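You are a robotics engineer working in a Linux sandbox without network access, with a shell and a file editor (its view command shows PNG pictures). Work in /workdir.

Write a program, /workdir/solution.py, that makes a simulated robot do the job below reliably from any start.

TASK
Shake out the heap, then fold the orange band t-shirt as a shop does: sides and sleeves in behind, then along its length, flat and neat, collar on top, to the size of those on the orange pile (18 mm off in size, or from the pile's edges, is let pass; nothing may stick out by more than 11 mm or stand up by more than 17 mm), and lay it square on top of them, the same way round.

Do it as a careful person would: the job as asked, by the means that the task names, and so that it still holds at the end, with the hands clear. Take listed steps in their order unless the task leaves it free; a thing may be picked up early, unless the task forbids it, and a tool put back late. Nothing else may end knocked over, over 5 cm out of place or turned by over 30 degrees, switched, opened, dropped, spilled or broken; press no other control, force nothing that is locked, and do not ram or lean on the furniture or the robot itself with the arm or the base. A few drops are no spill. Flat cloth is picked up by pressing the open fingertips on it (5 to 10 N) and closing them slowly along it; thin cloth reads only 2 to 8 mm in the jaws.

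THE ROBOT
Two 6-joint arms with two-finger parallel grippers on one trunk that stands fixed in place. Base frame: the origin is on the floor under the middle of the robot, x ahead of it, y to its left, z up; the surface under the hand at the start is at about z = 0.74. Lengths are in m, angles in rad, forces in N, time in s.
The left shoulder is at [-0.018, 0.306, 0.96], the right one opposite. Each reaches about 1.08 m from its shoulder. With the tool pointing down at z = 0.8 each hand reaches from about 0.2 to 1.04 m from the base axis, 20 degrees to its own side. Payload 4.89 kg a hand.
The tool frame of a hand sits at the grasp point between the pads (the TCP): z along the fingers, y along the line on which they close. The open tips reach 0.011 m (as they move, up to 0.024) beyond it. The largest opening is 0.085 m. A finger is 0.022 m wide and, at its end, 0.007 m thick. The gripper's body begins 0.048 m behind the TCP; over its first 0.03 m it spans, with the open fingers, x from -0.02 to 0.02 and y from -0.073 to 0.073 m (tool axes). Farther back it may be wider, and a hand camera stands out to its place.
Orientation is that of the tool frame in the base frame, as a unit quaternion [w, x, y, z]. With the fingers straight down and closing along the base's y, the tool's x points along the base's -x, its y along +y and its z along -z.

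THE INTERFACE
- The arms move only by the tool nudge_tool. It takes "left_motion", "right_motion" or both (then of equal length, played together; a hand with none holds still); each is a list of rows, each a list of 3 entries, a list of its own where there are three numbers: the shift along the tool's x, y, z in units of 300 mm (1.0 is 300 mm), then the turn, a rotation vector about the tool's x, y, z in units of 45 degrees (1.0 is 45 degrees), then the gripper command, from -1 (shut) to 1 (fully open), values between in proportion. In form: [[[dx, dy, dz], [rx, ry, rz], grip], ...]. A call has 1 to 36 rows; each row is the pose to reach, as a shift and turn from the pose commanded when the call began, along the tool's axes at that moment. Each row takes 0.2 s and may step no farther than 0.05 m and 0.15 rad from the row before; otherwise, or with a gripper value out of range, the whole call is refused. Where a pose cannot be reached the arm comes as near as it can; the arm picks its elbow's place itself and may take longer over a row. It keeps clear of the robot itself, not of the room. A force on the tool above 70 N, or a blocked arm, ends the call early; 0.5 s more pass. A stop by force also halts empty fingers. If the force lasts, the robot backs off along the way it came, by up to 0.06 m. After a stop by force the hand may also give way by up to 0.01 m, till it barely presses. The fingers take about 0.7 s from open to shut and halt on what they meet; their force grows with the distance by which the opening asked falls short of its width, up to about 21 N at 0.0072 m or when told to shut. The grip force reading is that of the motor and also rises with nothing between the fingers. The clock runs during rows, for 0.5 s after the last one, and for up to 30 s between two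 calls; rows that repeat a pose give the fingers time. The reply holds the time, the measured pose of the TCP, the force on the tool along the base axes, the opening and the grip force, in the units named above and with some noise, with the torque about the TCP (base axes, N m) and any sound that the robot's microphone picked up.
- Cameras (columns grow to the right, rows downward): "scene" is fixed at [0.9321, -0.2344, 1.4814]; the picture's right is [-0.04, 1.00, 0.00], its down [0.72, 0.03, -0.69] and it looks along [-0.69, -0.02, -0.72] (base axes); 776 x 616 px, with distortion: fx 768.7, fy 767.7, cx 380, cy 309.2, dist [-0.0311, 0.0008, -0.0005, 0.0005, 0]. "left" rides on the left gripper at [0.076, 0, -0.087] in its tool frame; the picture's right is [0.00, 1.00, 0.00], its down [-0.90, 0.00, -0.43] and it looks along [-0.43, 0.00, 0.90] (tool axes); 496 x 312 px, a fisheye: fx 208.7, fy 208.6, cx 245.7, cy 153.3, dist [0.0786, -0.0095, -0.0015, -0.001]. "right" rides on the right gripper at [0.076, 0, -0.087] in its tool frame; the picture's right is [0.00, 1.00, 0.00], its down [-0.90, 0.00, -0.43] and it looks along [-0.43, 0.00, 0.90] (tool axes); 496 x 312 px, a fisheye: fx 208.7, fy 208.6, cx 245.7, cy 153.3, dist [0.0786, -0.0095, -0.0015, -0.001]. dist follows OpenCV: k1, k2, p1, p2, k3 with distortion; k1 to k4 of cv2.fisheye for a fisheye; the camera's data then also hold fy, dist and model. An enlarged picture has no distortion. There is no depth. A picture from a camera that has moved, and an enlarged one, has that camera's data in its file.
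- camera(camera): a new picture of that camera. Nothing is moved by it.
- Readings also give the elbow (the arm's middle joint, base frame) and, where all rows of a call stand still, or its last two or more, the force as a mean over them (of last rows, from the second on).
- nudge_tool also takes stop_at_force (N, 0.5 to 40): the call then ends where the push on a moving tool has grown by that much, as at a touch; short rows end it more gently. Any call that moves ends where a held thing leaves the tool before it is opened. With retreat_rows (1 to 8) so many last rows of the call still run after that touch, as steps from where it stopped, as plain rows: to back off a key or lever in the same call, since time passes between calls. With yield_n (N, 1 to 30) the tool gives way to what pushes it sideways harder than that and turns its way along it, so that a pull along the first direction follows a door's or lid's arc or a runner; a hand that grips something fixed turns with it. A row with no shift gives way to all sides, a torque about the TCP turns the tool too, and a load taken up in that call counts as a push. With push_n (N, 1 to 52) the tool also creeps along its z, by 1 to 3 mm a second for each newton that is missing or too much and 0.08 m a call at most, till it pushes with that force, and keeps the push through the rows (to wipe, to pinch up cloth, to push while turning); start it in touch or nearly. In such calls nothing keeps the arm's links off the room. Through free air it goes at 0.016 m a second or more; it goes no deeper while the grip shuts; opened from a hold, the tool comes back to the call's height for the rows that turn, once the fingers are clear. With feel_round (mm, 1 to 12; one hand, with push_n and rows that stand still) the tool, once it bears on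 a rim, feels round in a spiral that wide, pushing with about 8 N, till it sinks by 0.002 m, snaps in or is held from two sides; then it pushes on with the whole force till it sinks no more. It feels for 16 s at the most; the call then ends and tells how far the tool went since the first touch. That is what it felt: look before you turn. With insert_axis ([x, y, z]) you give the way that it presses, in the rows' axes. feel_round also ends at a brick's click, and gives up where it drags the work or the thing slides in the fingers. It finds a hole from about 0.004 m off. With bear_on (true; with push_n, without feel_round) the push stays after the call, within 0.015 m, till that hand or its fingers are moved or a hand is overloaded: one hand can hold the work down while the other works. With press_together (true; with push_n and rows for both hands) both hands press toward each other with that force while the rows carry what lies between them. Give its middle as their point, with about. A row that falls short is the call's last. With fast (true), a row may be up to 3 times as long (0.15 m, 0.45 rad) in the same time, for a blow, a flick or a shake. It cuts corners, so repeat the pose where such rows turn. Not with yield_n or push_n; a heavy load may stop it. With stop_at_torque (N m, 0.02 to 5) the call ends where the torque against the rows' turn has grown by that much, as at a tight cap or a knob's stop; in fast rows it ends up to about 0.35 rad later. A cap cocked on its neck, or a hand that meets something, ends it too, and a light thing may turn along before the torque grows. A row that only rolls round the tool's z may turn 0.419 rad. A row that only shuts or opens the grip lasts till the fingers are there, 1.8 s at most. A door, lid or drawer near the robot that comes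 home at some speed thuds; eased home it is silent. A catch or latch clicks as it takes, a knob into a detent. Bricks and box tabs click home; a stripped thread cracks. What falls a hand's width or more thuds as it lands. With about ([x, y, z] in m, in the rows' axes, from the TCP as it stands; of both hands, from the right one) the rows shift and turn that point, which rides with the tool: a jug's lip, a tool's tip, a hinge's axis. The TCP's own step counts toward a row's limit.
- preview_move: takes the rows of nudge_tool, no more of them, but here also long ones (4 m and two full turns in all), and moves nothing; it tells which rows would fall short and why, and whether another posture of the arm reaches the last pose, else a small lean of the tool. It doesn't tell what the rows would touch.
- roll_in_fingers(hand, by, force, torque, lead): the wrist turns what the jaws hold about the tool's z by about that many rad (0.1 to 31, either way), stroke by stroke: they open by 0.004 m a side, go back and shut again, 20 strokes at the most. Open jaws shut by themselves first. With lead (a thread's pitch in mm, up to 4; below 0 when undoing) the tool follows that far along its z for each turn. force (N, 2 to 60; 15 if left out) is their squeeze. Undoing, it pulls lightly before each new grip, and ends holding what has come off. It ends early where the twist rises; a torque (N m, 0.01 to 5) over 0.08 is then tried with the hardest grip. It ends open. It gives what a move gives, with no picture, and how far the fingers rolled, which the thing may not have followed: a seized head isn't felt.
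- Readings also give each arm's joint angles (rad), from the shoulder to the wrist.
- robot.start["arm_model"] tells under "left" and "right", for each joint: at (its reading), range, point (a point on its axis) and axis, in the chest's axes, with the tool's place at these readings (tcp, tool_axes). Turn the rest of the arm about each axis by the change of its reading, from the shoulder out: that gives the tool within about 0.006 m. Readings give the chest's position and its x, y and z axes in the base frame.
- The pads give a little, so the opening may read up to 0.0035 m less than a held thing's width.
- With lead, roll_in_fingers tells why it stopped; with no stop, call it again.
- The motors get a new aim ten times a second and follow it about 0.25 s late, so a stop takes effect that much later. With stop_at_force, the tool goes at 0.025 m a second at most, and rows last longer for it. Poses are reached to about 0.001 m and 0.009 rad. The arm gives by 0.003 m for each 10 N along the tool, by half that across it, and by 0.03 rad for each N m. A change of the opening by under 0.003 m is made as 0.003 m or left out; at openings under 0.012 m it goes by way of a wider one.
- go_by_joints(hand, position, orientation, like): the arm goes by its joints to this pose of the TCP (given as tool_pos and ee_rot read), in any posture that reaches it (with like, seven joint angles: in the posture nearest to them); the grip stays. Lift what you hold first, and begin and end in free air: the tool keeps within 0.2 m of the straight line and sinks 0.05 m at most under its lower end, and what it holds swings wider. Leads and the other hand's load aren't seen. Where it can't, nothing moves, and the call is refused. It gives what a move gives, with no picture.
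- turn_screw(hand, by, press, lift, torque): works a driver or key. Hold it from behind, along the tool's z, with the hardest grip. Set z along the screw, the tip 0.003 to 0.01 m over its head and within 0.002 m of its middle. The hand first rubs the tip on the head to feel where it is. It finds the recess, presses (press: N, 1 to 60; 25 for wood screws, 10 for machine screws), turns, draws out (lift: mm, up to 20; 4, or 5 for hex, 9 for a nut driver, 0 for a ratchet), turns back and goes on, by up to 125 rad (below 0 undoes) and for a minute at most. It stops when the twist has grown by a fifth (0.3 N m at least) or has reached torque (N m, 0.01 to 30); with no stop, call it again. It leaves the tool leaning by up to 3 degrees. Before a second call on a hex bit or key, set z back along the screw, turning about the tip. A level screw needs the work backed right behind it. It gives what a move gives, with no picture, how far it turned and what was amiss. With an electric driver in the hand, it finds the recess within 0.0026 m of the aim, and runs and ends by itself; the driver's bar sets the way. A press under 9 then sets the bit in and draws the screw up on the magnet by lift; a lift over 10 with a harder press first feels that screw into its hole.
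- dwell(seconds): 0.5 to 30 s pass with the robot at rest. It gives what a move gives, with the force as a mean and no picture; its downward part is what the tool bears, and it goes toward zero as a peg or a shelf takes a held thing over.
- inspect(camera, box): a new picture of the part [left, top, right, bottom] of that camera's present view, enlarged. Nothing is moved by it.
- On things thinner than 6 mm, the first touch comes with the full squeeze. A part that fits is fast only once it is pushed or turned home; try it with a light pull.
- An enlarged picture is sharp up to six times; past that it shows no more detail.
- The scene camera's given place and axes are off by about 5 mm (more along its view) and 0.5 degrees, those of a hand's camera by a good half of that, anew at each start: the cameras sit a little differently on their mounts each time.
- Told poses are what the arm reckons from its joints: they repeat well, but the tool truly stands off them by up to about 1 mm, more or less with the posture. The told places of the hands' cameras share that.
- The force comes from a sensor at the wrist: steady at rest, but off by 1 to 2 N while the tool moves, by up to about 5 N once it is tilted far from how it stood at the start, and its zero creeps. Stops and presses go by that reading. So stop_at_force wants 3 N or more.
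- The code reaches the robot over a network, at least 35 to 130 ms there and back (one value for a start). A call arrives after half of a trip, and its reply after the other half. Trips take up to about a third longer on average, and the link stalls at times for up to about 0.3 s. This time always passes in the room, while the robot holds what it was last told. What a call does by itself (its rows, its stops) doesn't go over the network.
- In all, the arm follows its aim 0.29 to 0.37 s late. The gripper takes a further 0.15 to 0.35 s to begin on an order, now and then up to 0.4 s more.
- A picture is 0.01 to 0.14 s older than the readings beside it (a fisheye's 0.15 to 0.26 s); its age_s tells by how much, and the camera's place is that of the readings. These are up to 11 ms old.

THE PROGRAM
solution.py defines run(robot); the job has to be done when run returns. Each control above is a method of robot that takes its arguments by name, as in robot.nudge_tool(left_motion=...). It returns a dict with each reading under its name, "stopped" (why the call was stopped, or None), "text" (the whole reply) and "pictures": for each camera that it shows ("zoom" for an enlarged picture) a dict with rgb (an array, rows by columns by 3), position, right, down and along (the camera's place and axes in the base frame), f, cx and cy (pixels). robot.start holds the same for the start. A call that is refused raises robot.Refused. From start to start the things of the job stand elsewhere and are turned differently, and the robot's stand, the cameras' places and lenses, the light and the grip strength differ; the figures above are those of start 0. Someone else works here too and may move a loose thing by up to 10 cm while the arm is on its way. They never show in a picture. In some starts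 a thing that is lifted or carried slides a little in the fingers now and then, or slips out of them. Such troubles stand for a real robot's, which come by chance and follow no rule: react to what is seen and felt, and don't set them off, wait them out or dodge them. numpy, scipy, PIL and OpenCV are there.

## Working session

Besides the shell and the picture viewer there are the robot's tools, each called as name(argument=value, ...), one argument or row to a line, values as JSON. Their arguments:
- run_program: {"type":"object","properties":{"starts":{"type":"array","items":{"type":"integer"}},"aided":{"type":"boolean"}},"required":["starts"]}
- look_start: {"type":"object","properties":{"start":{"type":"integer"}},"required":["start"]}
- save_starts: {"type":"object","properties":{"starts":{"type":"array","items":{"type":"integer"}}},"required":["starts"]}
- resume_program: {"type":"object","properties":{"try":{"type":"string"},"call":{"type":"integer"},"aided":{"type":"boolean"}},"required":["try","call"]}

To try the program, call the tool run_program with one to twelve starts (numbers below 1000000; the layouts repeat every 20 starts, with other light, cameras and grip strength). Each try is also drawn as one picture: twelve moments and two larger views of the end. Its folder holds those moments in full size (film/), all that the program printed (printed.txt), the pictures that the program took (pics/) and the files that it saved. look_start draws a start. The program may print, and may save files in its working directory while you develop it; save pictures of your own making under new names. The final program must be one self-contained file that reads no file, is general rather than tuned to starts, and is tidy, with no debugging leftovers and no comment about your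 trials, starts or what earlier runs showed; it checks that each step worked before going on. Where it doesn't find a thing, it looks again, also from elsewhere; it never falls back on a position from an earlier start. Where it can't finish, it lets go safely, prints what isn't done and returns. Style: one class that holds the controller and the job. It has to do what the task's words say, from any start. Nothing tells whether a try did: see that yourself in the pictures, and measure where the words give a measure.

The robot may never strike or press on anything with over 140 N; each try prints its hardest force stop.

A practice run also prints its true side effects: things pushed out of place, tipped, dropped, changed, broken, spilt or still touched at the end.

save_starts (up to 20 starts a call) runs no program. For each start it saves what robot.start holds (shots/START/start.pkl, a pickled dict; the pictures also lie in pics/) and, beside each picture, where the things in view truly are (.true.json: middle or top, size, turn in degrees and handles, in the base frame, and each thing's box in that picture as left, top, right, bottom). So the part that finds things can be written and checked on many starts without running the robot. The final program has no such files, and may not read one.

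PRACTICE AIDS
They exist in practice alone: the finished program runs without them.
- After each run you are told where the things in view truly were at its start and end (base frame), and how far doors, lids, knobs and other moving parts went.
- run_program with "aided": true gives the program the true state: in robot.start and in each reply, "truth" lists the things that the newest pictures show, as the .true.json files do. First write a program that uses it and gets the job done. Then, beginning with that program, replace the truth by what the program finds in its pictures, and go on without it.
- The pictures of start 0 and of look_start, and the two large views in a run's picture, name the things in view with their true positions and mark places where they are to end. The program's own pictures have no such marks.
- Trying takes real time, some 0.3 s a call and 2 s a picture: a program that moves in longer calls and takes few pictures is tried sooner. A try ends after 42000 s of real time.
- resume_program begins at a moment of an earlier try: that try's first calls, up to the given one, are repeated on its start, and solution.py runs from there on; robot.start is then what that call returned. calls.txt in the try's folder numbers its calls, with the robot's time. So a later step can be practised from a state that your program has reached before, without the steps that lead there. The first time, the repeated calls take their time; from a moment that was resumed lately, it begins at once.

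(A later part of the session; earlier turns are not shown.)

```bash
cd /workdir && cat dev/wrap.py dev/v1.py
```

```text
# ======================= dev wrapper
import os, sys, json, pickle
sys.path.insert(0, '/workdir/dev')
from geo import save
class Tap:
    def __init__(s, r, d): s.r, s.d, s.start, s.Refused, s.n, s.t0 = r, d, r.start, r.Refused, 0, time.time(); s.truth = {}; s.pile = None; s.t = 0
    def __getattr__(s, name):
        def call(**kw):
            f = sys._getframe(1); who = []
            while f and len(who) < 3:
                if f.f_code.co_name not in ('move', 'wrapped', 'run', '<lambda>', '<genexpr>', '<listcomp>', 'stage'): who.append(f.f_code.co_name)
                f = f.f_back
            r = getattr(s.r, name)(**kw); s.n += 1; s.t = r.get('time', s.t)
            n = len(kw.get('left_motion') or kw.get('right_motion') or [])
            hs = ' | '.join(f"{h[0]} {np.round(r[h+'_tool_pos'],3).tolist()} F{r[h+'_wrist_force']} w{r[h+'_grip_width']}" for h in SIGN if h + '_motion' in kw and h + '_tool_pos' in r and name == 'nudge_tool').replace(', ', ',')
            s.d.log(f"#{s.n} [{time.time()-s.t0:.0f}] t={s.t:.1f} {name[:4]} {'<'.join(who[:2])}({n})", 'STOP' if r.get('stopped') else '', hs)
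            extra = [l for l in r['text'].split('\n') if any(w in l for w in ('short', 'stopped', 'out of reach', 'left the', 'sound', 'heard', 'thud'))]
            if extra: s.d.log('    !', str(extra)[:330])
            for t in r.get('truth', []) or []:
                if 'folded' in t['name'] and t['centre'][2] > 0.762: s.pile = t
                if 'band' in t['name']: s.truth = t
            if name == 'inspect': s.pic = r['pictures']['zoom']
            return r
        return call
class Done(Exception): pass
class Dev(ShirtFolder):
    LIMIT = 215; SPREAD = 112; LENIENT = 90; STRICT = False
    def __init__(s, robot):
        s.f = open('log.txt', 'a'); s.k = int(''.join(c for c in os.getcwd().split('start')[-1].split('_')[0] if c.isdigit()) or 0); s.m = 0; s.act = 'start'
        super().__init__(Tap(robot, s))
    def log(s, *a): print(*a, file=s.f, flush=True)
    def require(s, ok, why):
        if not ok: s.log('    CHECK FAILED', why)
        if s.STRICT: super().require(ok, why)
    def picture(s, *a):
        s.im = super().picture(*a); return s.im
    def dump(s, name, patch):
        im = s.im.copy(); px = lambda p: tuple(int(v) for v in ((np.asarray(p[:2]) - MAP_CORNER) / MAP_CELL)[::-1]); T = s.robot.truth
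        if patch is not None: cv2.polylines(im, [np.array([px(p) for p in patch.rim], np.int32)], True, (0, 255, 0))
        for i, p in enumerate(T.get('own_corners', []) + ([T['neck']] if 'neck' in T else [])): cv2.putText(im, 'HhSsN'[i], tuple(np.add(px(p), (-5, 5)).tolist()), 0, 0.5, (255, 255, 255), 2)
        cv2.putText(im, f"{s.act} {T.get('top_z', '')}", (250, 410), 0, 0.8, (255, 255, 0), 2); save(f'v_{name}.png', im)
        s.log('    ==', name, s.act, 'pic', s.robot.n, patch and round(area(patch), 4), json.dumps({k: T[k] for k in ('own_corners', 'neck', 'lies_open', 'top_z', 'corners') if k in T}).replace(', ', ','))
    def survey(s, *a):
        super().survey(*a); s.dump(str(s.m), s.shirt); s.m += 1; F = None
        if s.act in ('lay_by_hem', 'lay_by_tips') and area(s.shirt) > 0.09:
            F = find_hem(s.shirt)
            if F: s.log('    hem', np.round(F.origin, 3), round(F.heading), 'UP' if face_up(s.shirt, F) else 'down', np.round(1000 * flaws(s.shirt, F)).tolist())
        if s.robot.t > s.LIMIT or (s.robot.t > s.SPREAD and s.act not in ('fold_side', 'crease_sides', 'fold_length') and not (s.act == 'lay_by_hem' and F and not face_up(s.shirt, F))): raise Done
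        if s.robot.t > s.LENIENT: s.FLAWS = (0.05, 0.15, 0.05)
    def take_as_pile(s, patch):
        ok = super().take_as_pile(patch); t = s.robot.pile
        if ok and t: s.log('    pile', np.round(1000 * to_local(Frame(np.array(t['centre'][:2]), t['yaw'] + 90), s.pile.origin)), round(s.pile.heading - t['yaw'] - 90, 1), np.round(s.pile_size, 3), 'shift', np.round(s.camera_shift, 4))
        return ok
    def put_down(s): s.log('    SETBACK', s.reading['stopped']); s.act = 'put_down'; super().put_down()
    def oblique(s, c, d, name):
        d = unit(d); s.move((QUICK, {'right': hand_pose('right', np.array(c[:2]) - 0.19 * d, 0.11, heading_of(d), 45 * d, WIDE_OPEN)})); s.picture(c[:2], 0.17, c[2]); save(f'v_{name}.png', s.robot.pic['rgb'][::-1, ::-1].copy())
    def scene(s, c, radius, name):
        from geo import project
        p = s.robot.start['pictures'].get('scene')
        if p is None: return
        u, v = project(p, np.array(c)); k = p['f'] * radius / length(np.array(c) - p['position']); H, W = p['rgb'].shape[:2]
        box = [int(x) for x in (max(u - k, 0), max(v - k, 0), min(u + k, W - 1), min(v + k, H - 1))]
        if box[2] - box[0] > 40 and box[3] - box[1] > 40: s.robot.inspect(camera='scene', box=box); save(f'v_{name}.png', s.robot.pic['rgb'])
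    def fingers(s, name):
        for h in SIGN: s.robot.inspect(camera=h, box=[126, 70, 366, 310]); save(f'v_{name}{h[0]}.png', s.robot.pic['rgb'])
    def stereo(s, c, height, name):
        pics = []
        for d in (0.035, -0.035):
            s.hover(np.add(c, (0.076 + d, d)), 0.22 + height); s.robot.dwell(seconds=0.5); s.picture(c, 0.18, height); pics.append({**s.robot.pic, 'position': s.robot.pic['position'] + s.measured('right', 0).axes @ s.camera_shift})
        pickle.dump(dict(c=c, pics=pics, truth=s.robot.truth, pile=s.robot.pile), open(f's_{name}.pkl', 'wb'))
    def local(s, name):
        t = s.robot.pile; T = s.robot.truth
        if t and T:
            F = Frame(np.array(t['centre'][:2]), t['yaw'] + 90); mm = lambda P: str(np.round(1000 * np.c_[to_local(F, np.array(P)[:, :2]), np.array(P)[:, 2] - 0.781]).astype(int).tolist()).replace(', ', ',')
            s.log('    ' + name, mm(T['corners']), 'top', round(1000 * (T['top_z'] - 0.781)), 'HhN', mm(T['own_corners'][:2] + [T['neck']]), 'pile', t['centre'], t['yaw'])
    def still_holding(s, hands):
        if s.act in ('stack', 'fold_length'):
            s.h = getattr(s, 'h', 0) + 1; n = f'h{s.h}' if s.act == 'stack' else 'f1'; s.h *= s.act == 'stack'; s.fingers(n)
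            if s.act == 'stack': s.local('HELD')
        super().still_holding(hands)
    def fold_length(s):
        s.act = 'fold_length'; super().fold_length(); s.log('    size', np.round(fit_box(s.shirt.rim, s.frame.heading)[1], 3))
    def stack(s):
        s.act = 'stack'
        try: super().stack()
        except Missed: raise
        except Setback as e: s.log('    FAILED', e); s.hover(s.pile.origin, 0.45); s.picture(s.pile.origin, 0.3, 0.05); save('v_top.png', s.robot.pic['rgb']); raise Done
        s.dump('P', s.shirt); save('v_top.png', s.robot.pic['rgb']); s.local('RESULT')
    def smooth(s):
        s.act = 'smooth'; super().smooth(); s.dump('Q', s.shirt); save('v_end.png', s.robot.pic['rgb']); s.local('FINAL'); s.log('    T', json.dumps(s.robot.truth))
        pickle.dump(dict(pile=tuple(s.pile), rim=s.pile_rim, size=s.pile_size, shirt=tuple(s.shirt) if s.shirt else None, shift=s.camera_shift, pic=s.robot.pic, truth=s.robot.truth, true_pile=s.robot.pile), open('end.pkl', 'wb'))
        s.stereo(s.pile.origin, 0.06, 'end'); s.oblique((*s.pile.origin, 0.05), (0, -1), 'o1'); s.hover(s.pile.origin, 0.3)
for name in ('shake_by_tip', 'lay_by_tips', 'lay_by_hem', 'fold_side', 'crease_sides'):
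    def make(name):
        def wrapped(s, *a): s.act = name; return getattr(ShirtFolder, name)(s, *a)
        return wrapped
    setattr(Dev, name, make(name))
def run(robot):
    d = Dev(robot); v = variant(d, d.k % 100) or {}; d.__dict__.update(v); d.log('cfg', v)
    try: d.run()
    except Done: d.log('    TIME UP')
def variant(d, k):
    G = lambda l, r: {'left': l, 'right': r}
    HEM = {'D': dict(HEM_GRIPS=G((45, .021, .021, 0), (45, .021, .021, 0)), HEM_TWIST=0, HEM_LEANS=G((30, 40, 30), (15, 15, 15))),
           'd': dict(HEM_GRIPS=G((62, .016, .026, 0), (62, .016, .026, 0)), HEM_TWIST=22),
           'E': dict(HEM_GRIPS=G((90, .032, .03, 0), (90, .032, .03, 0)), HEM_TWIST=22),
           'F': dict(HEM_GRIPS=G((90, .04, .04, 0), (90, .04, .04, 0)), HEM_TWIST=24),
           'S': dict(HEM_GRIPS=G((90, .03, .03, 20), (90, .03, .03, 0)), HEM_TWIST=0)}
    EDGE = {'a': G((90, .025, .032, 25), (90, .04, .032, 6)), 'b': G((70, .03, .032, 25), (90, .04, .032, 6)), 'c': G((90, .035, .032, 35), (90, .025, .032, 6)),
            'd': G((60, .04, .032, 20), (90, .04, .032, 6)), 'e': G((75, .02, .032, 25), (90, .025, .032, 6))}
    T = {0: 'De-', 2: 'Eb-', 3: 'Fa+', 6: 'Ea-', 8: 'Sb+', 9: 'dc-', 11: 'Fb-', 12: 'Dd+', 13: 'Dc-', 14: 'Ee+', 17: 'Sa-', 18: 'dd-'}
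    h, e, a = T.get(k % 20, 'Eb-')
    return dict(HEM[h], EDGE_GRIPS=EDGE[e], ACROSS=a == '+', NAME=h + e + a)
```

```bash
cd /workdir && sed -n 350,790p dev/main.py
```

```text
        cv2.morphologyEx(bright.astype(np.uint8), cv2.MORPH_OPEN, disk(0.006)))
    table = filled(places((labels == 1 + np.argmax(stats[1:, cv2.CC_STAT_AREA])) & wood)) > 0
    orange &= table
    if hidden is not None:
        orange &= hidden == 0
    pale = (blue > 0.05) & (green > -0.1)
    inked = (green < -0.1) | (pale & (blue > 0.15) & (red > 0.92 * np.median(red[wood])))
    near = cv2.dilate(cv2.morphologyEx(orange.astype(np.uint8), cv2.MORPH_OPEN, disk(0.008)), disk(0.024))
    mask = cv2.morphologyEx(orange * near, cv2.MORPH_CLOSE, disk(0.008))
    mask = cv2.morphologyEx(mask | (inked * cv2.morphologyEx(mask, cv2.MORPH_CLOSE, disk(0.03))), cv2.MORPH_CLOSE, disk(0.008))
    patches = []
    for contour in cv2.findContours(cv2.morphologyEx(mask, cv2.MORPH_OPEN, disk(0.004)),
                                    cv2.RETR_EXTERNAL, cv2.CHAIN_APPROX_NONE)[0]:
        if cv2.contourArea(contour) * MAP_CELL ** 2 > 0.01:
            inside = cv2.drawContours(np.zeros_like(mask), [contour], 0, 1, cv2.FILLED) > 0
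            patches.append(Patch(places(inside), MAP_CORNER + MAP_CELL * contour[:, 0, ::-1], places(inside & pale)))
    return sorted(patches, key=area, reverse=True)


def corners_of(patch, radius=0.04):
    """The tips of a patch, the sharpest first."""
    hull = cv2.convexHull(patch.rim.astype(np.float32))
    rim = np.array([place for place in patch.rim if cv2.pointPolygonTest(hull, tuple(place), True) < 0.004])
    tree = cKDTree(patch.points[::3])
    around = tree.query_ball_point(rim, radius)
    share = np.array([len(near) for near in around]) * 3 * MAP_CELL ** 2 / (np.pi * radius ** 2)
    tips = []
    for i in np.argsort(share):
        if (share[i] < 0.4 or not tips) and all(length(rim[i] - place) > 0.05 for place, _ in tips):
            tips.append(Tip(rim[i], unit(rim[i] - tree.data[around[i]].mean(0))))
    return tips


def loose_end(patch):
    """The tab that pokes out most clearly between two notches of the rim; likely a cuff or a corner."""
    before, after = patch.rim - np.roll(patch.rim, 7, 0), np.roll(patch.rim, -7, 0) - patch.rim
    bend = np.arctan2(before[:, 0] * after[:, 1] - before[:, 1] * after[:, 0], np.sum(before * after, 1))
    bend *= np.sign(bend.sum())
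    notches = [np.max([-np.roll(bend, side * cells) for cells in range(20)], 0) for side in (1, -1)]
    place = patch.rim[np.argmax(np.minimum(bend, 2 * np.minimum(*notches)))]
    return Tip(place, unit(place - patch.points[length(patch.points - place) < 0.04].mean(0)))


def nearest_tips(tips, marks, within):
    """The tips at these two places, or None."""
    found = [min(tips, key=lambda tip: length(tip.place - mark)) for mark in marks]
    return found if all(length(tip.place - mark) < within for tip, mark in zip(found, marks)) else None


def draped_shirt(patch, held):
    """A shirt laid down from two hands lies folded along the line between them.

    Finds the line on the shirt that gives this patch, and so where the points of SHIRT lie; or None.
    """
    middle = np.mean(held, 0)
    frame = Frame(middle, nearest_angle(heading_of(held[0] - held[1]) + 90,
                                        heading_of(patch.points.mean(0) - middle), 180))
    u, v = to_local(frame, patch.rim).T
    low, high = u[v < 0.05].min(initial=0), u[v < 0.05].max(initial=0)
    frame = frame._replace(origin=to_world(frame, ((low + high) / 2, 0)))

    def drawn(*shapes):
        mask = np.zeros((100, 140), np.uint8)
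        for shape in shapes:
            cv2.fillPoly(mask, [np.round((shape + (0.35, 0)) / 0.005).astype(np.int32)], 1)
        return mask

    seen, best, found = drawn(to_local(frame, patch.rim)), 0.84, None
    ring = along_line(np.vstack([SHIRT, SHIRT[:1]]), 0.02)
    for a in ring[ring[:, 0] >= 0]:
        for b in ring[np.abs(length(ring - a) - max(0.2, high - low - 0.025)) < 0.05]:
            shape = to_local(Frame((a + b) / 2, heading_of(a - b) - 90), SHIRT) * ((high - low) / length(a - b), 0.92)
            mask = drawn(shape, shape * (1, -1))
            overlap = np.sum(mask & seen) / np.sum(mask | seen)
            if overlap > best:
                best, found = overlap, to_world(frame, np.column_stack([shape[:, 0], np.abs(shape[:, 1])]))
    return found


def find_hem(patch):
    """The shirt's frame if its hem and lower sides lie open, else None. Wrinkles may narrow it a little."""
    best, frame = 0.68, None
    for heading in range(0, 360, 15):
        axes = frame_axes(Frame(0, heading))
        u, v = axes @ patch.points[::10].T
        hem = np.percentile(v, 1)
        start = Frame((np.median(u[v < hem + 0.2]), hem) @ axes, heading)
        for narrowed in (1, 0.93):
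            model = along_line(LOWER_BODY * (narrowed, 1), 0.012)
            found, off = fit(model, patch.rim, start, rounds=2)
            sides = [np.mean(off[(model[:, 0] * side > 0) & (model[:, 1] > 0)] < 0.01) for side in (1, -1)]
            share = np.mean(off < 0.01) * narrowed
            u, v = to_local(found, patch.rim).T
            if share > best and min(sides) > 0.35 and v.min() > -0.025 and np.abs(u[v < 0.1]).max(initial=0) < 0.205:
                best, frame = share, fit(model, patch.rim, found)[0]
    return frame


def edge_at(patch, frame, outward, across):
    """Where the patch ends toward `outward` ((u, v), along an axis) at this place on the other axis."""
    local = to_local(frame, patch.rim)
    off = np.abs(local @ np.abs(outward[::-1]) - across)
    strip = local[off < off.min() + 0.008]
    return to_world(frame, np.max(strip @ outward) * np.array(outward) + across * np.abs(outward[::-1]))


def sleeve_tip(patch, frame, side):
    local = to_local(frame, patch.rim) * (side, 1)
    reach = np.where(local[:, 1] > 0.22, local[:, 0] + 0.2 * local[:, 1], -1)
    return patch.rim[reach > reach.max() - 0.002].mean(0)


def flaws(patch, frame):
    """How far the patch is from the flat shirt: at the body and neck, at the sleeves, and sticking out."""
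    model, local = outline(), to_local(frame, patch.rim)
    off = cKDTree(local).query(model)[0]
    body = (model[:, 1] < 0.2) | (np.abs(model[:, 0]) < 0.11)
    beyond = max(-cv2.pointPolygonTest(SHIRT.astype(np.float32), (u, v), True) for u, v in local[::3] if v > 0.33 or v < 0.15) \
        if local[:, 1].max() > 0.35 else 1.0
    return np.array([off[body].max(), off[~body].max(), beyond])


def face_up(patch, frame):
    u, v = to_local(frame, patch.printed).T
    return np.sum((np.abs(u) < 0.1) & (v > 0.2) & (v < 0.29)) * MAP_CELL ** 2 > 0.0002


class ShirtFolder:
    """Drives the two arms and does the job."""

    BITE = 0.024
    FOLD_LEAN = 30
    SWEEP = 0.02
    FLAWS = (0.022, 0.062, 0.025)
    SWING = (0.05, -0.52, 0.05)
    WIDTH = 0.206
    HEM_GRIPS = {"left": (90, 0.032, 0.028, 0), "right": (90, 0.032, 0.028, 0)}
    HEM_STEP = 0.006
    HEM_TWIST = 22
    HEM_LEANS = {"left": (22, 25, 20), "right": (15, 15, 20)}
    PULL = 0.14
    EDGE_GRIPS = {"left": (70, 0.03, 0.032, 25), "right": (90, 0.04, 0.032, 6)}
    EDGE_STEP = 0.007
    HANG_LEAN = 62
    LAY_LEAN = 50
    STEEP = 80
    RUN_IN = -0.005
    ACROSS = False

    def __init__(self, robot):
        self.robot = robot
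        self.reading = robot.start
        self.aim = {hand: self.measured(hand, WIDE_OPEN) for hand in SIGN}
        self.deadline = time.time() + TIME_ALLOWED
        self.camera_shift = np.zeros(3)
        self.twist = {}           # each hand's yaw, counted from the line between the two
        self.last_held = []       # where the hands last let go
        self.pile = self.pile_rim = self.pile_size = None
        self.shirt = self.frame = None

    # ------------------------------------------------------------ moving

    def measured(self, hand, gap):
        w, x, y, z = self.reading[hand + "_ee_rot"]
        return Pose(np.array(self.reading[hand + "_tool_pos"], float),
                    Rotation.from_quat([x, y, z, w]).as_matrix(), gap)

    def tip(self, hand):
        return fingertips(self.aim[hand])

    def holds(self, hand):
        return self.aim[hand].gap < 0.01 and self.reading[hand + "_grip_width"] > 0.0006

    def path(self, stages):
        """The rows for stages of (pace, {hand: pose}); a hand that a stage leaves out stays."""
        rows = [dict(self.aim)]
        for pace, poses in stages:
            for step in steps_between(rows[-1], kept_apart({**rows[-1], **poses}), pace):
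                rows += steps_between(rows[-1], kept_apart(step), min(0.145, 2 * pace))
        return rows[1:]

    def motions(self, rows):
        return {hand + "_motion": [row(self.aim[hand], poses[hand]) for poses in rows] for hand in SIGN}

    def move(self, *stages, stop_at_force=None):
        """Goes through the stages. A stop that wasn't asked for is a setback."""
        rows = self.path(stages)
        options = {"stop_at_force": stop_at_force} if stop_at_force else {"fast": True}
        for first in range(0, len(rows), 36):
            part = rows[first:first + 36]
            self.reading = self.robot.nudge_tool(**self.motions(part), **options)
            arrived = [self.note_arrival(hand, pose) for hand, pose in part[-1].items()]
            if not all(arrived):
                if stop_at_force:
                    return
                raise Setback(self.reading["stopped"] or "a hand could not go all the way")

    def note_arrival(self, hand, goal):
        """Keeps track of the pose that the robot was last told; tells whether the hand got to its goal."""
        actual = self.measured(hand, goal.gap)
        loaded = length(self.reading[hand + "_wrist_force"]) > 3
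        if (self.reading["stopped"] or length(actual.place - goal.place) > 0.015
                or length(turn_between(goal, actual)) > 0.1):
            width = self.reading[hand + "_grip_width"]
            self.aim[hand] = actual._replace(gap=width if width > 0.018 else 0.0)
            return False
        self.aim[hand] = goal if loaded else blend(goal, actual, 0.4)
        return True

    def pair(self, middle, height, heading, span, inward=(0, 0), ahead=(0, 0)):
        """Both hands, shut, on a level line that runs from the right one to the left one.

        Their fingers lean toward each other by `inward` and square to the line by `ahead`, each (left, right).
        """
        line, poses = direction(heading), {}
        for (hand, sign), toward, square in zip(SIGN.items(), inward, ahead):
            spot = middle + sign * span / 2 * line
            swing, roll = swing_to(hand, spot), 162 - 45 * height
            yaw = np.clip(heading + self.twist[hand], swing - roll, swing + roll)
            poses[hand] = hand_pose(hand, spot, height, yaw, square * direction(heading - 90) - sign * toward * line)
        return poses

    def approach(self, grabs):
        return [(pace, {hand: pinch_pose(hand, grab, height) for hand, grab in grabs.items()})
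                for pace, height in ((QUICK, 0.08), (STEADY, 0.02), (0.02, 0.001))]

    def can_pinch(self, grabs):
        return bool(grabs) and "would fall short" not in self.robot.preview_move(
            **self.motions(self.path(self.approach(grabs))[:36]))["text"]

    def pinch(self, grabs):
        """One finger presses on the cloth, the other sweeps its edge up against it. Gives the places held."""
        self.move(*self.approach(grabs))
        level = {}
        for hand in grabs:
            force = self.reading[hand + "_wrist_force"][2]
            level[hand] = 0.001 + np.clip((force - 7) / 3300, -0.003, 0.01) - 0.001 * (force < 2)
        # The jaws answer later than the arm, so their order runs one row ahead.
        self.move(*[(STEADY, {hand: pinch_pose(hand, grab, level[hand] + 0.00022 * i, min(i / 4, 1))._replace(
            gap=max(0, grab.gap * (3 - i) / 4)) for hand, grab in grabs.items()}) for i in range(7)])
        if not all(self.holds(hand) for hand in grabs):
            raise Missed("a pinch came up empty")
        return {hand: self.tip(hand)[0] for hand in grabs}

    def pinch_pair(self, grabs):
        """Pinches with both hands. Gives the middle, heading and length of the line between them."""
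        held = self.pinch(grabs)
        line = held["left"] - held["right"]
        heading = nearest_angle(heading_of(line), 90)
        self.twist = {hand: grab.yaw - heading for hand, grab in grabs.items()}
        return (held["left"] + held["right"]) / 2, heading, length(line)

    def let_go(self, onward=None, sweep=0.0, gap=0.045):
        """Opens the shut hands toward the cloth's free edge, strokes that edge down and rises."""
        hands = [hand for hand in SIGN if self.aim[hand].gap < 0.01]
        self.last_held = [self.tip(hand)[0] for hand in hands]

        def poses(shift, rise, opened):
            result = {}
            for hand in hands:
                (spot, height), axes = self.tip(hand), self.aim[hand].axes
                spot = spot + shift * (onward[hand] if onward else 0)
                result[hand] = pose_at(hand, spot, height + rise, axes, opened * gap)._replace(gap=gap)
            return result

        if hands:
            stages = [(STEADY, poses(part * gap / 2, 0.0005 * (i + 1), part)) for i, part in enumerate((0, 0.3, 0.7, 1))]
            self.move(*stages, (0.015, poses(gap / 2 + sweep, 0.003, 1)), (GENTLE, poses(gap / 2 + sweep, 0.03, 1)))

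    def hover(self, spot, height=0.53, yaw=0):
        """Brings the right hand's camera over the table and the left hand out of its view."""
        goal = {"left": hand_pose("left", (0.5, 0.2), 0.26, -40, gap=WIDE_OPEN),
                "right": hand_pose("right", spot, height, yaw, gap=WIDE_OPEN)}
        rise = {}
        for hand, pose in self.aim.items():
            here, level = self.tip(hand)
            if level < 0.12:
                rise[hand] = pose_at(hand, here + 0.04 * unit(goal[hand].place[:2] - here), level + 0.07, pose.axes, pose.gap)
        self.move(*[(QUICK, poses) for poses in (rise, goal) if poses])

    # ------------------------------------------------------------ looking

    def picture(self, middle, radius, height):
        """Map of the plane at this height, from an enlarged picture round this spot."""
        pose = self.measured("right", 0)
        sight = np.array([*middle, TABLE + height]) - pose.place - pose.axes @ CAMERA_PLACE
        x, y, z = CAMERA_AXES @ (sight @ pose.axes)
        column, line = (246, 154) + 215 * np.arctan2(np.hypot(x, y), z) * unit((x, y))
        half = np.clip(215 * np.arctan(radius / length(sight)), 40, 190)
        column, line = np.clip(column, half, 495 - half), np.clip(line, 12, 299)
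        tall = min(half, line, 311 - line)
        box = [int(value) for value in (column - half, line - tall, column + half, line + tall)]
        picture = self.robot.inspect(camera="right", box=box)["pictures"]["zoom"]
        return top_view({**picture, "position": picture["position"] + pose.axes @ self.camera_shift}, height)

    def look_down(self, spot, height, yaw=0, hidden=None):
        """The cloth right under the camera, seen without slant."""
        self.hover(spot + CAMERA_PLACE[0] * direction(yaw), 0.45, yaw)
        patches = cloth_patches(self.picture(spot, 0.24, height), hidden)
        return min(patches, key=lambda patch: length(patch.points.mean(0) - spot), default=None)

    def take_as_pile(self, patch):
        """Notes the pile's place if this patch is a printed rectangle; the print lies at the folded end."""
        if patch is None or len(patch.printed) < 200:
            return False
        _, sides, angle = cv2.minAreaRect(patch.rim.astype(np.float32))
        if area(patch) < 0.86 * sides[0] * sides[1] or not 0.185 < min(sides) <= max(sides) < 0.29:
            return False
        to_collar = heading_of(patch.points.mean(0) - patch.printed.mean(0))
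        self.pile, self.pile_size = fit_box(patch.rim, nearest_angle(angle, to_collar, 90))
        self.pile_rim = patch.rim
        return True

    def find_pile(self):
        """Measures the pile from straight above, searching the table if it isn't where it was."""
        hidden = cv2.dilate(filled(self.shirt.rim), disk(0.012)) if self.shirt else None
        if self.pile and self.take_as_pile(self.look_down(self.pile.origin, 0.03, hidden=hidden)):
            return
        for spot in ((0.52, -0.55),) + VIEWPOINTS:
            self.hover(spot)
            if any(self.take_as_pile(patch) for patch in cloth_patches(self.picture(spot, 0.42, 0.03), hidden)):
                self.take_as_pile(self.look_down(self.pile.origin, 0.03, hidden=hidden))
                return
        raise Setback("the pile was not found")

    def align_camera(self):
        """Seen with the hand turned half round, the pile is off by twice the camera's error."""
        before = self.pile, self.pile_size, self.pile_rim
        self.hover(self.pile.origin, 0.45, -90)
        if self.take_as_pile(self.look_down(self.pile.origin, 0.03, -180)):
            error = (self.pile.origin - before[0].origin) / 2
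            if length(error) < 0.015:
                self.camera_shift += (-error[0], error[1], 0)
                before = Frame(before[0].origin + error, before[0].heading), before[1], before[2] + error
        self.pile, self.pile_size, self.pile_rim = before
        self.hover(self.pile.origin, 0.5, -90)

    def survey(self, height=0.004):
        """Looks for the shirt beside the pile."""
        hidden = cv2.dilate(filled(self.pile_rim), disk(0.018))
        for spot in VIEWPOINTS:
            self.hover(spot)
            patches = cloth_patches(self.picture(np.subtract(spot, (0.04, 0)), 0.44, height), hidden)
            if patches:
                middle, radius = enclosing(patches[0])
                closer = cloth_patches(self.picture(middle, radius + 0.07, height), hidden)
                self.shirt = closer[0] if closer and area(closer[0]) > 0.9 * area(patches[0]) else patches[0]
                return
        raise Setback("the shirt was not found")

    def require(self, condition, complaint):
        if not condition:
            raise Setback(complaint)

    def still_holding(self, hands):
        if not all(self.holds(hand) for hand in hands):
            raise Setback("the shirt slipped from the fingers")

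    # ------------------------------------------------------------ shaking out

    def shake_by_tip(self):
        """Lifts the shirt by one tip, shakes it and draws it out in a line, its lowest tip last."""
        tips = corners_of(self.shirt)
        if self.last_held:
            tips.sort(key=lambda tip: -length(tip.place - self.last_held).min())
        else:
            tips.insert(0, loose_end(self.shirt))
        for tip in tips:
            for hand in ("right", "left"):
                grabs = plan_grabs({hand: tip})
                if self.can_pinch(grabs):
                    spot = self.pinch(grabs)[hand]
                    return self.shake_and_draw_out(hand, spot)
        raise Setback("no tip of the shirt is within reach")

    def shake_and_draw_out(self, hand, spot):
        start, end = np.array({"right": ((0.67, -0.02), (0.83, -0.61)), "left": ((0.45, -0.38), (0.88, -0.04))}[hand])
        top = np.array([0.6, -0.26])
        yaw = nearest_angle(heading_of(self.aim[hand].axes[:, 1]) - 90, swing_to(hand, top))

        def stage(pace, place, height):
            return pace, {hand: hand_pose(hand, place, height, yaw)}

        height = self.tip(hand)[1]
        shakes = [stage(0.14, top + (0.05, 0), 0.58), stage(0.14, top - (0.05, 0), 0.62)] * 2
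        self.move(stage(GENTLE, spot, height + 0.028), stage(QUICK, (top + spot) / 2, max(0.35, height)),
                  stage(QUICK, top, 0.62), *shakes, stage(STEADY, top, 0.62))
        self.still_holding([hand])
        self.move(stage(STEADY, start, 0.61), stage(BRISK, 0.4 * start + 0.6 * end, 0.2), stage(STEADY, end, 0.02))
        self.let_go()

    def take_two(self, ways_round, to_heading, way=None):
        """Pinches the first of these pairs of tips (left, right) that the arms can take, if any."""
        for pair in ways_round:
            heading = nearest_angle(heading_of(pair[0].place - pair[1].place), 90)
            if abs(heading - 90) < 115:
                grabs = plan_grabs(dict(zip(SIGN, pair)), to_heading - heading, way)
                if self.can_pinch(grabs):
                    return self.pinch_pair(grabs)
        return None

    def hang(self, held, over, height, to_heading, most):
        """Lifts what both hands hold till it hangs free, turning their line, and pulls it taut. Gives its span."""
        middle, heading, span = held
        parts = np.linspace(0, 1, 4 + int(abs(to_heading - heading) / 60))[1:]
        self.move((GENTLE, self.pair(middle, 0.03, heading, span)),
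                  *[(BRISK, self.pair(middle + part * (over - middle), height * part ** 0.6,
                                      heading + part * (to_heading - heading), span)) for part in parts])
        self.still_holding(SIGN)
        self.move((0.01, self.pair(over, height, to_heading, max(most, span + 0.01))), stop_at_force=3)
        self.still_holding(SIGN)
        return length(self.tip("left")[0] - self.tip("right")[0]) - 0.008

    def lay_away(self, span):
        """Shakes what hangs from both hands and lays it out by drawing it away from the robot."""
        def stage(pace, x, height):
            return pace, self.pair(np.array([x, -0.28]), height, 75, span)

        drop = 0.35 if span > 0.47 else 0.46
        self.move(stage(QUICK, 0.53, 0.48), stage(QUICK, 0.43, 0.5), stage(STEADY, 0.36, 0.5),
                  stage(0.07, max(0.36, 0.75 - drop), drop + 0.01), stage(0.07, 0.76, 0.05), stage(GENTLE, 0.82, 0.008))
        self.still_holding(SIGN)
        self.let_go()

    def lay_by_tips(self, tips):
        """Stretches the shirt between two tips and lays it down again; tells whether it could."""
        pair = sorted(tips, key=lambda tip: -tip.place @ direction(75))
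        held = self.take_two([pair, pair[::-1]], 75)
        if held:
            self.lay_away(self.hang(held, np.array([0.47, -0.28]), 0.5, 75, 0.6))
        return bool(held)

    def working_frame(self):
        """Where the shirt is folded: the collar to the right, clear of the pile."""
        tree = cKDTree(self.pile_rim)
        frames = [Frame(np.array([x, -0.02]), -90.0) for x in np.arange(0.67, 0.705, 0.01)]
        return max(frames, key=lambda frame: min(0.04, tree.query(to_world(frame, outline()))[0].min()))

    def lay_by_hem(self, tips, turn_over):
        """Hangs the shirt from its hem corners and lays it out at the working place; tells whether it could."""
        square = heading_of(tips[0].place - tips[1].place) + 90
```

```bash
cd /workdir && cat dev/p1.py dev/mk.sh
```

```text
def run(robot):
    d = Dev(robot)
    d.hover(VIEWPOINTS[0], 0.3)
    rec = pickle.load(open(f'/tmp/mock/m_start{340 + d.k % 20}/rec.pkl', 'rb')); on = False
    for i, (who, both) in enumerate(rec):
        on = on or 'fold_length' in who
        if not on and 'lay_by_hem' not in who and 'fold_side' not in who: continue
        mo = {h + '_motion': [row(d.aim[h], Pose(b[h][0], b[h][1], (b[h][2] + 1) * 0.0425)) for b in both] for h in SIGN}
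        try:
            t = robot.preview_move(**mo)['text']
        except robot.Refused as e: t = 'REFUSED ' + str(e)
        d.log('PREV', i, who, len(both), t.replace('\n', ' / ')[:700])
#!/bin/bash
cd /workdir; cat dev/main.py dev/wrap.py "$@" > solution.py; python3 -m py_compile solution.py; date
```

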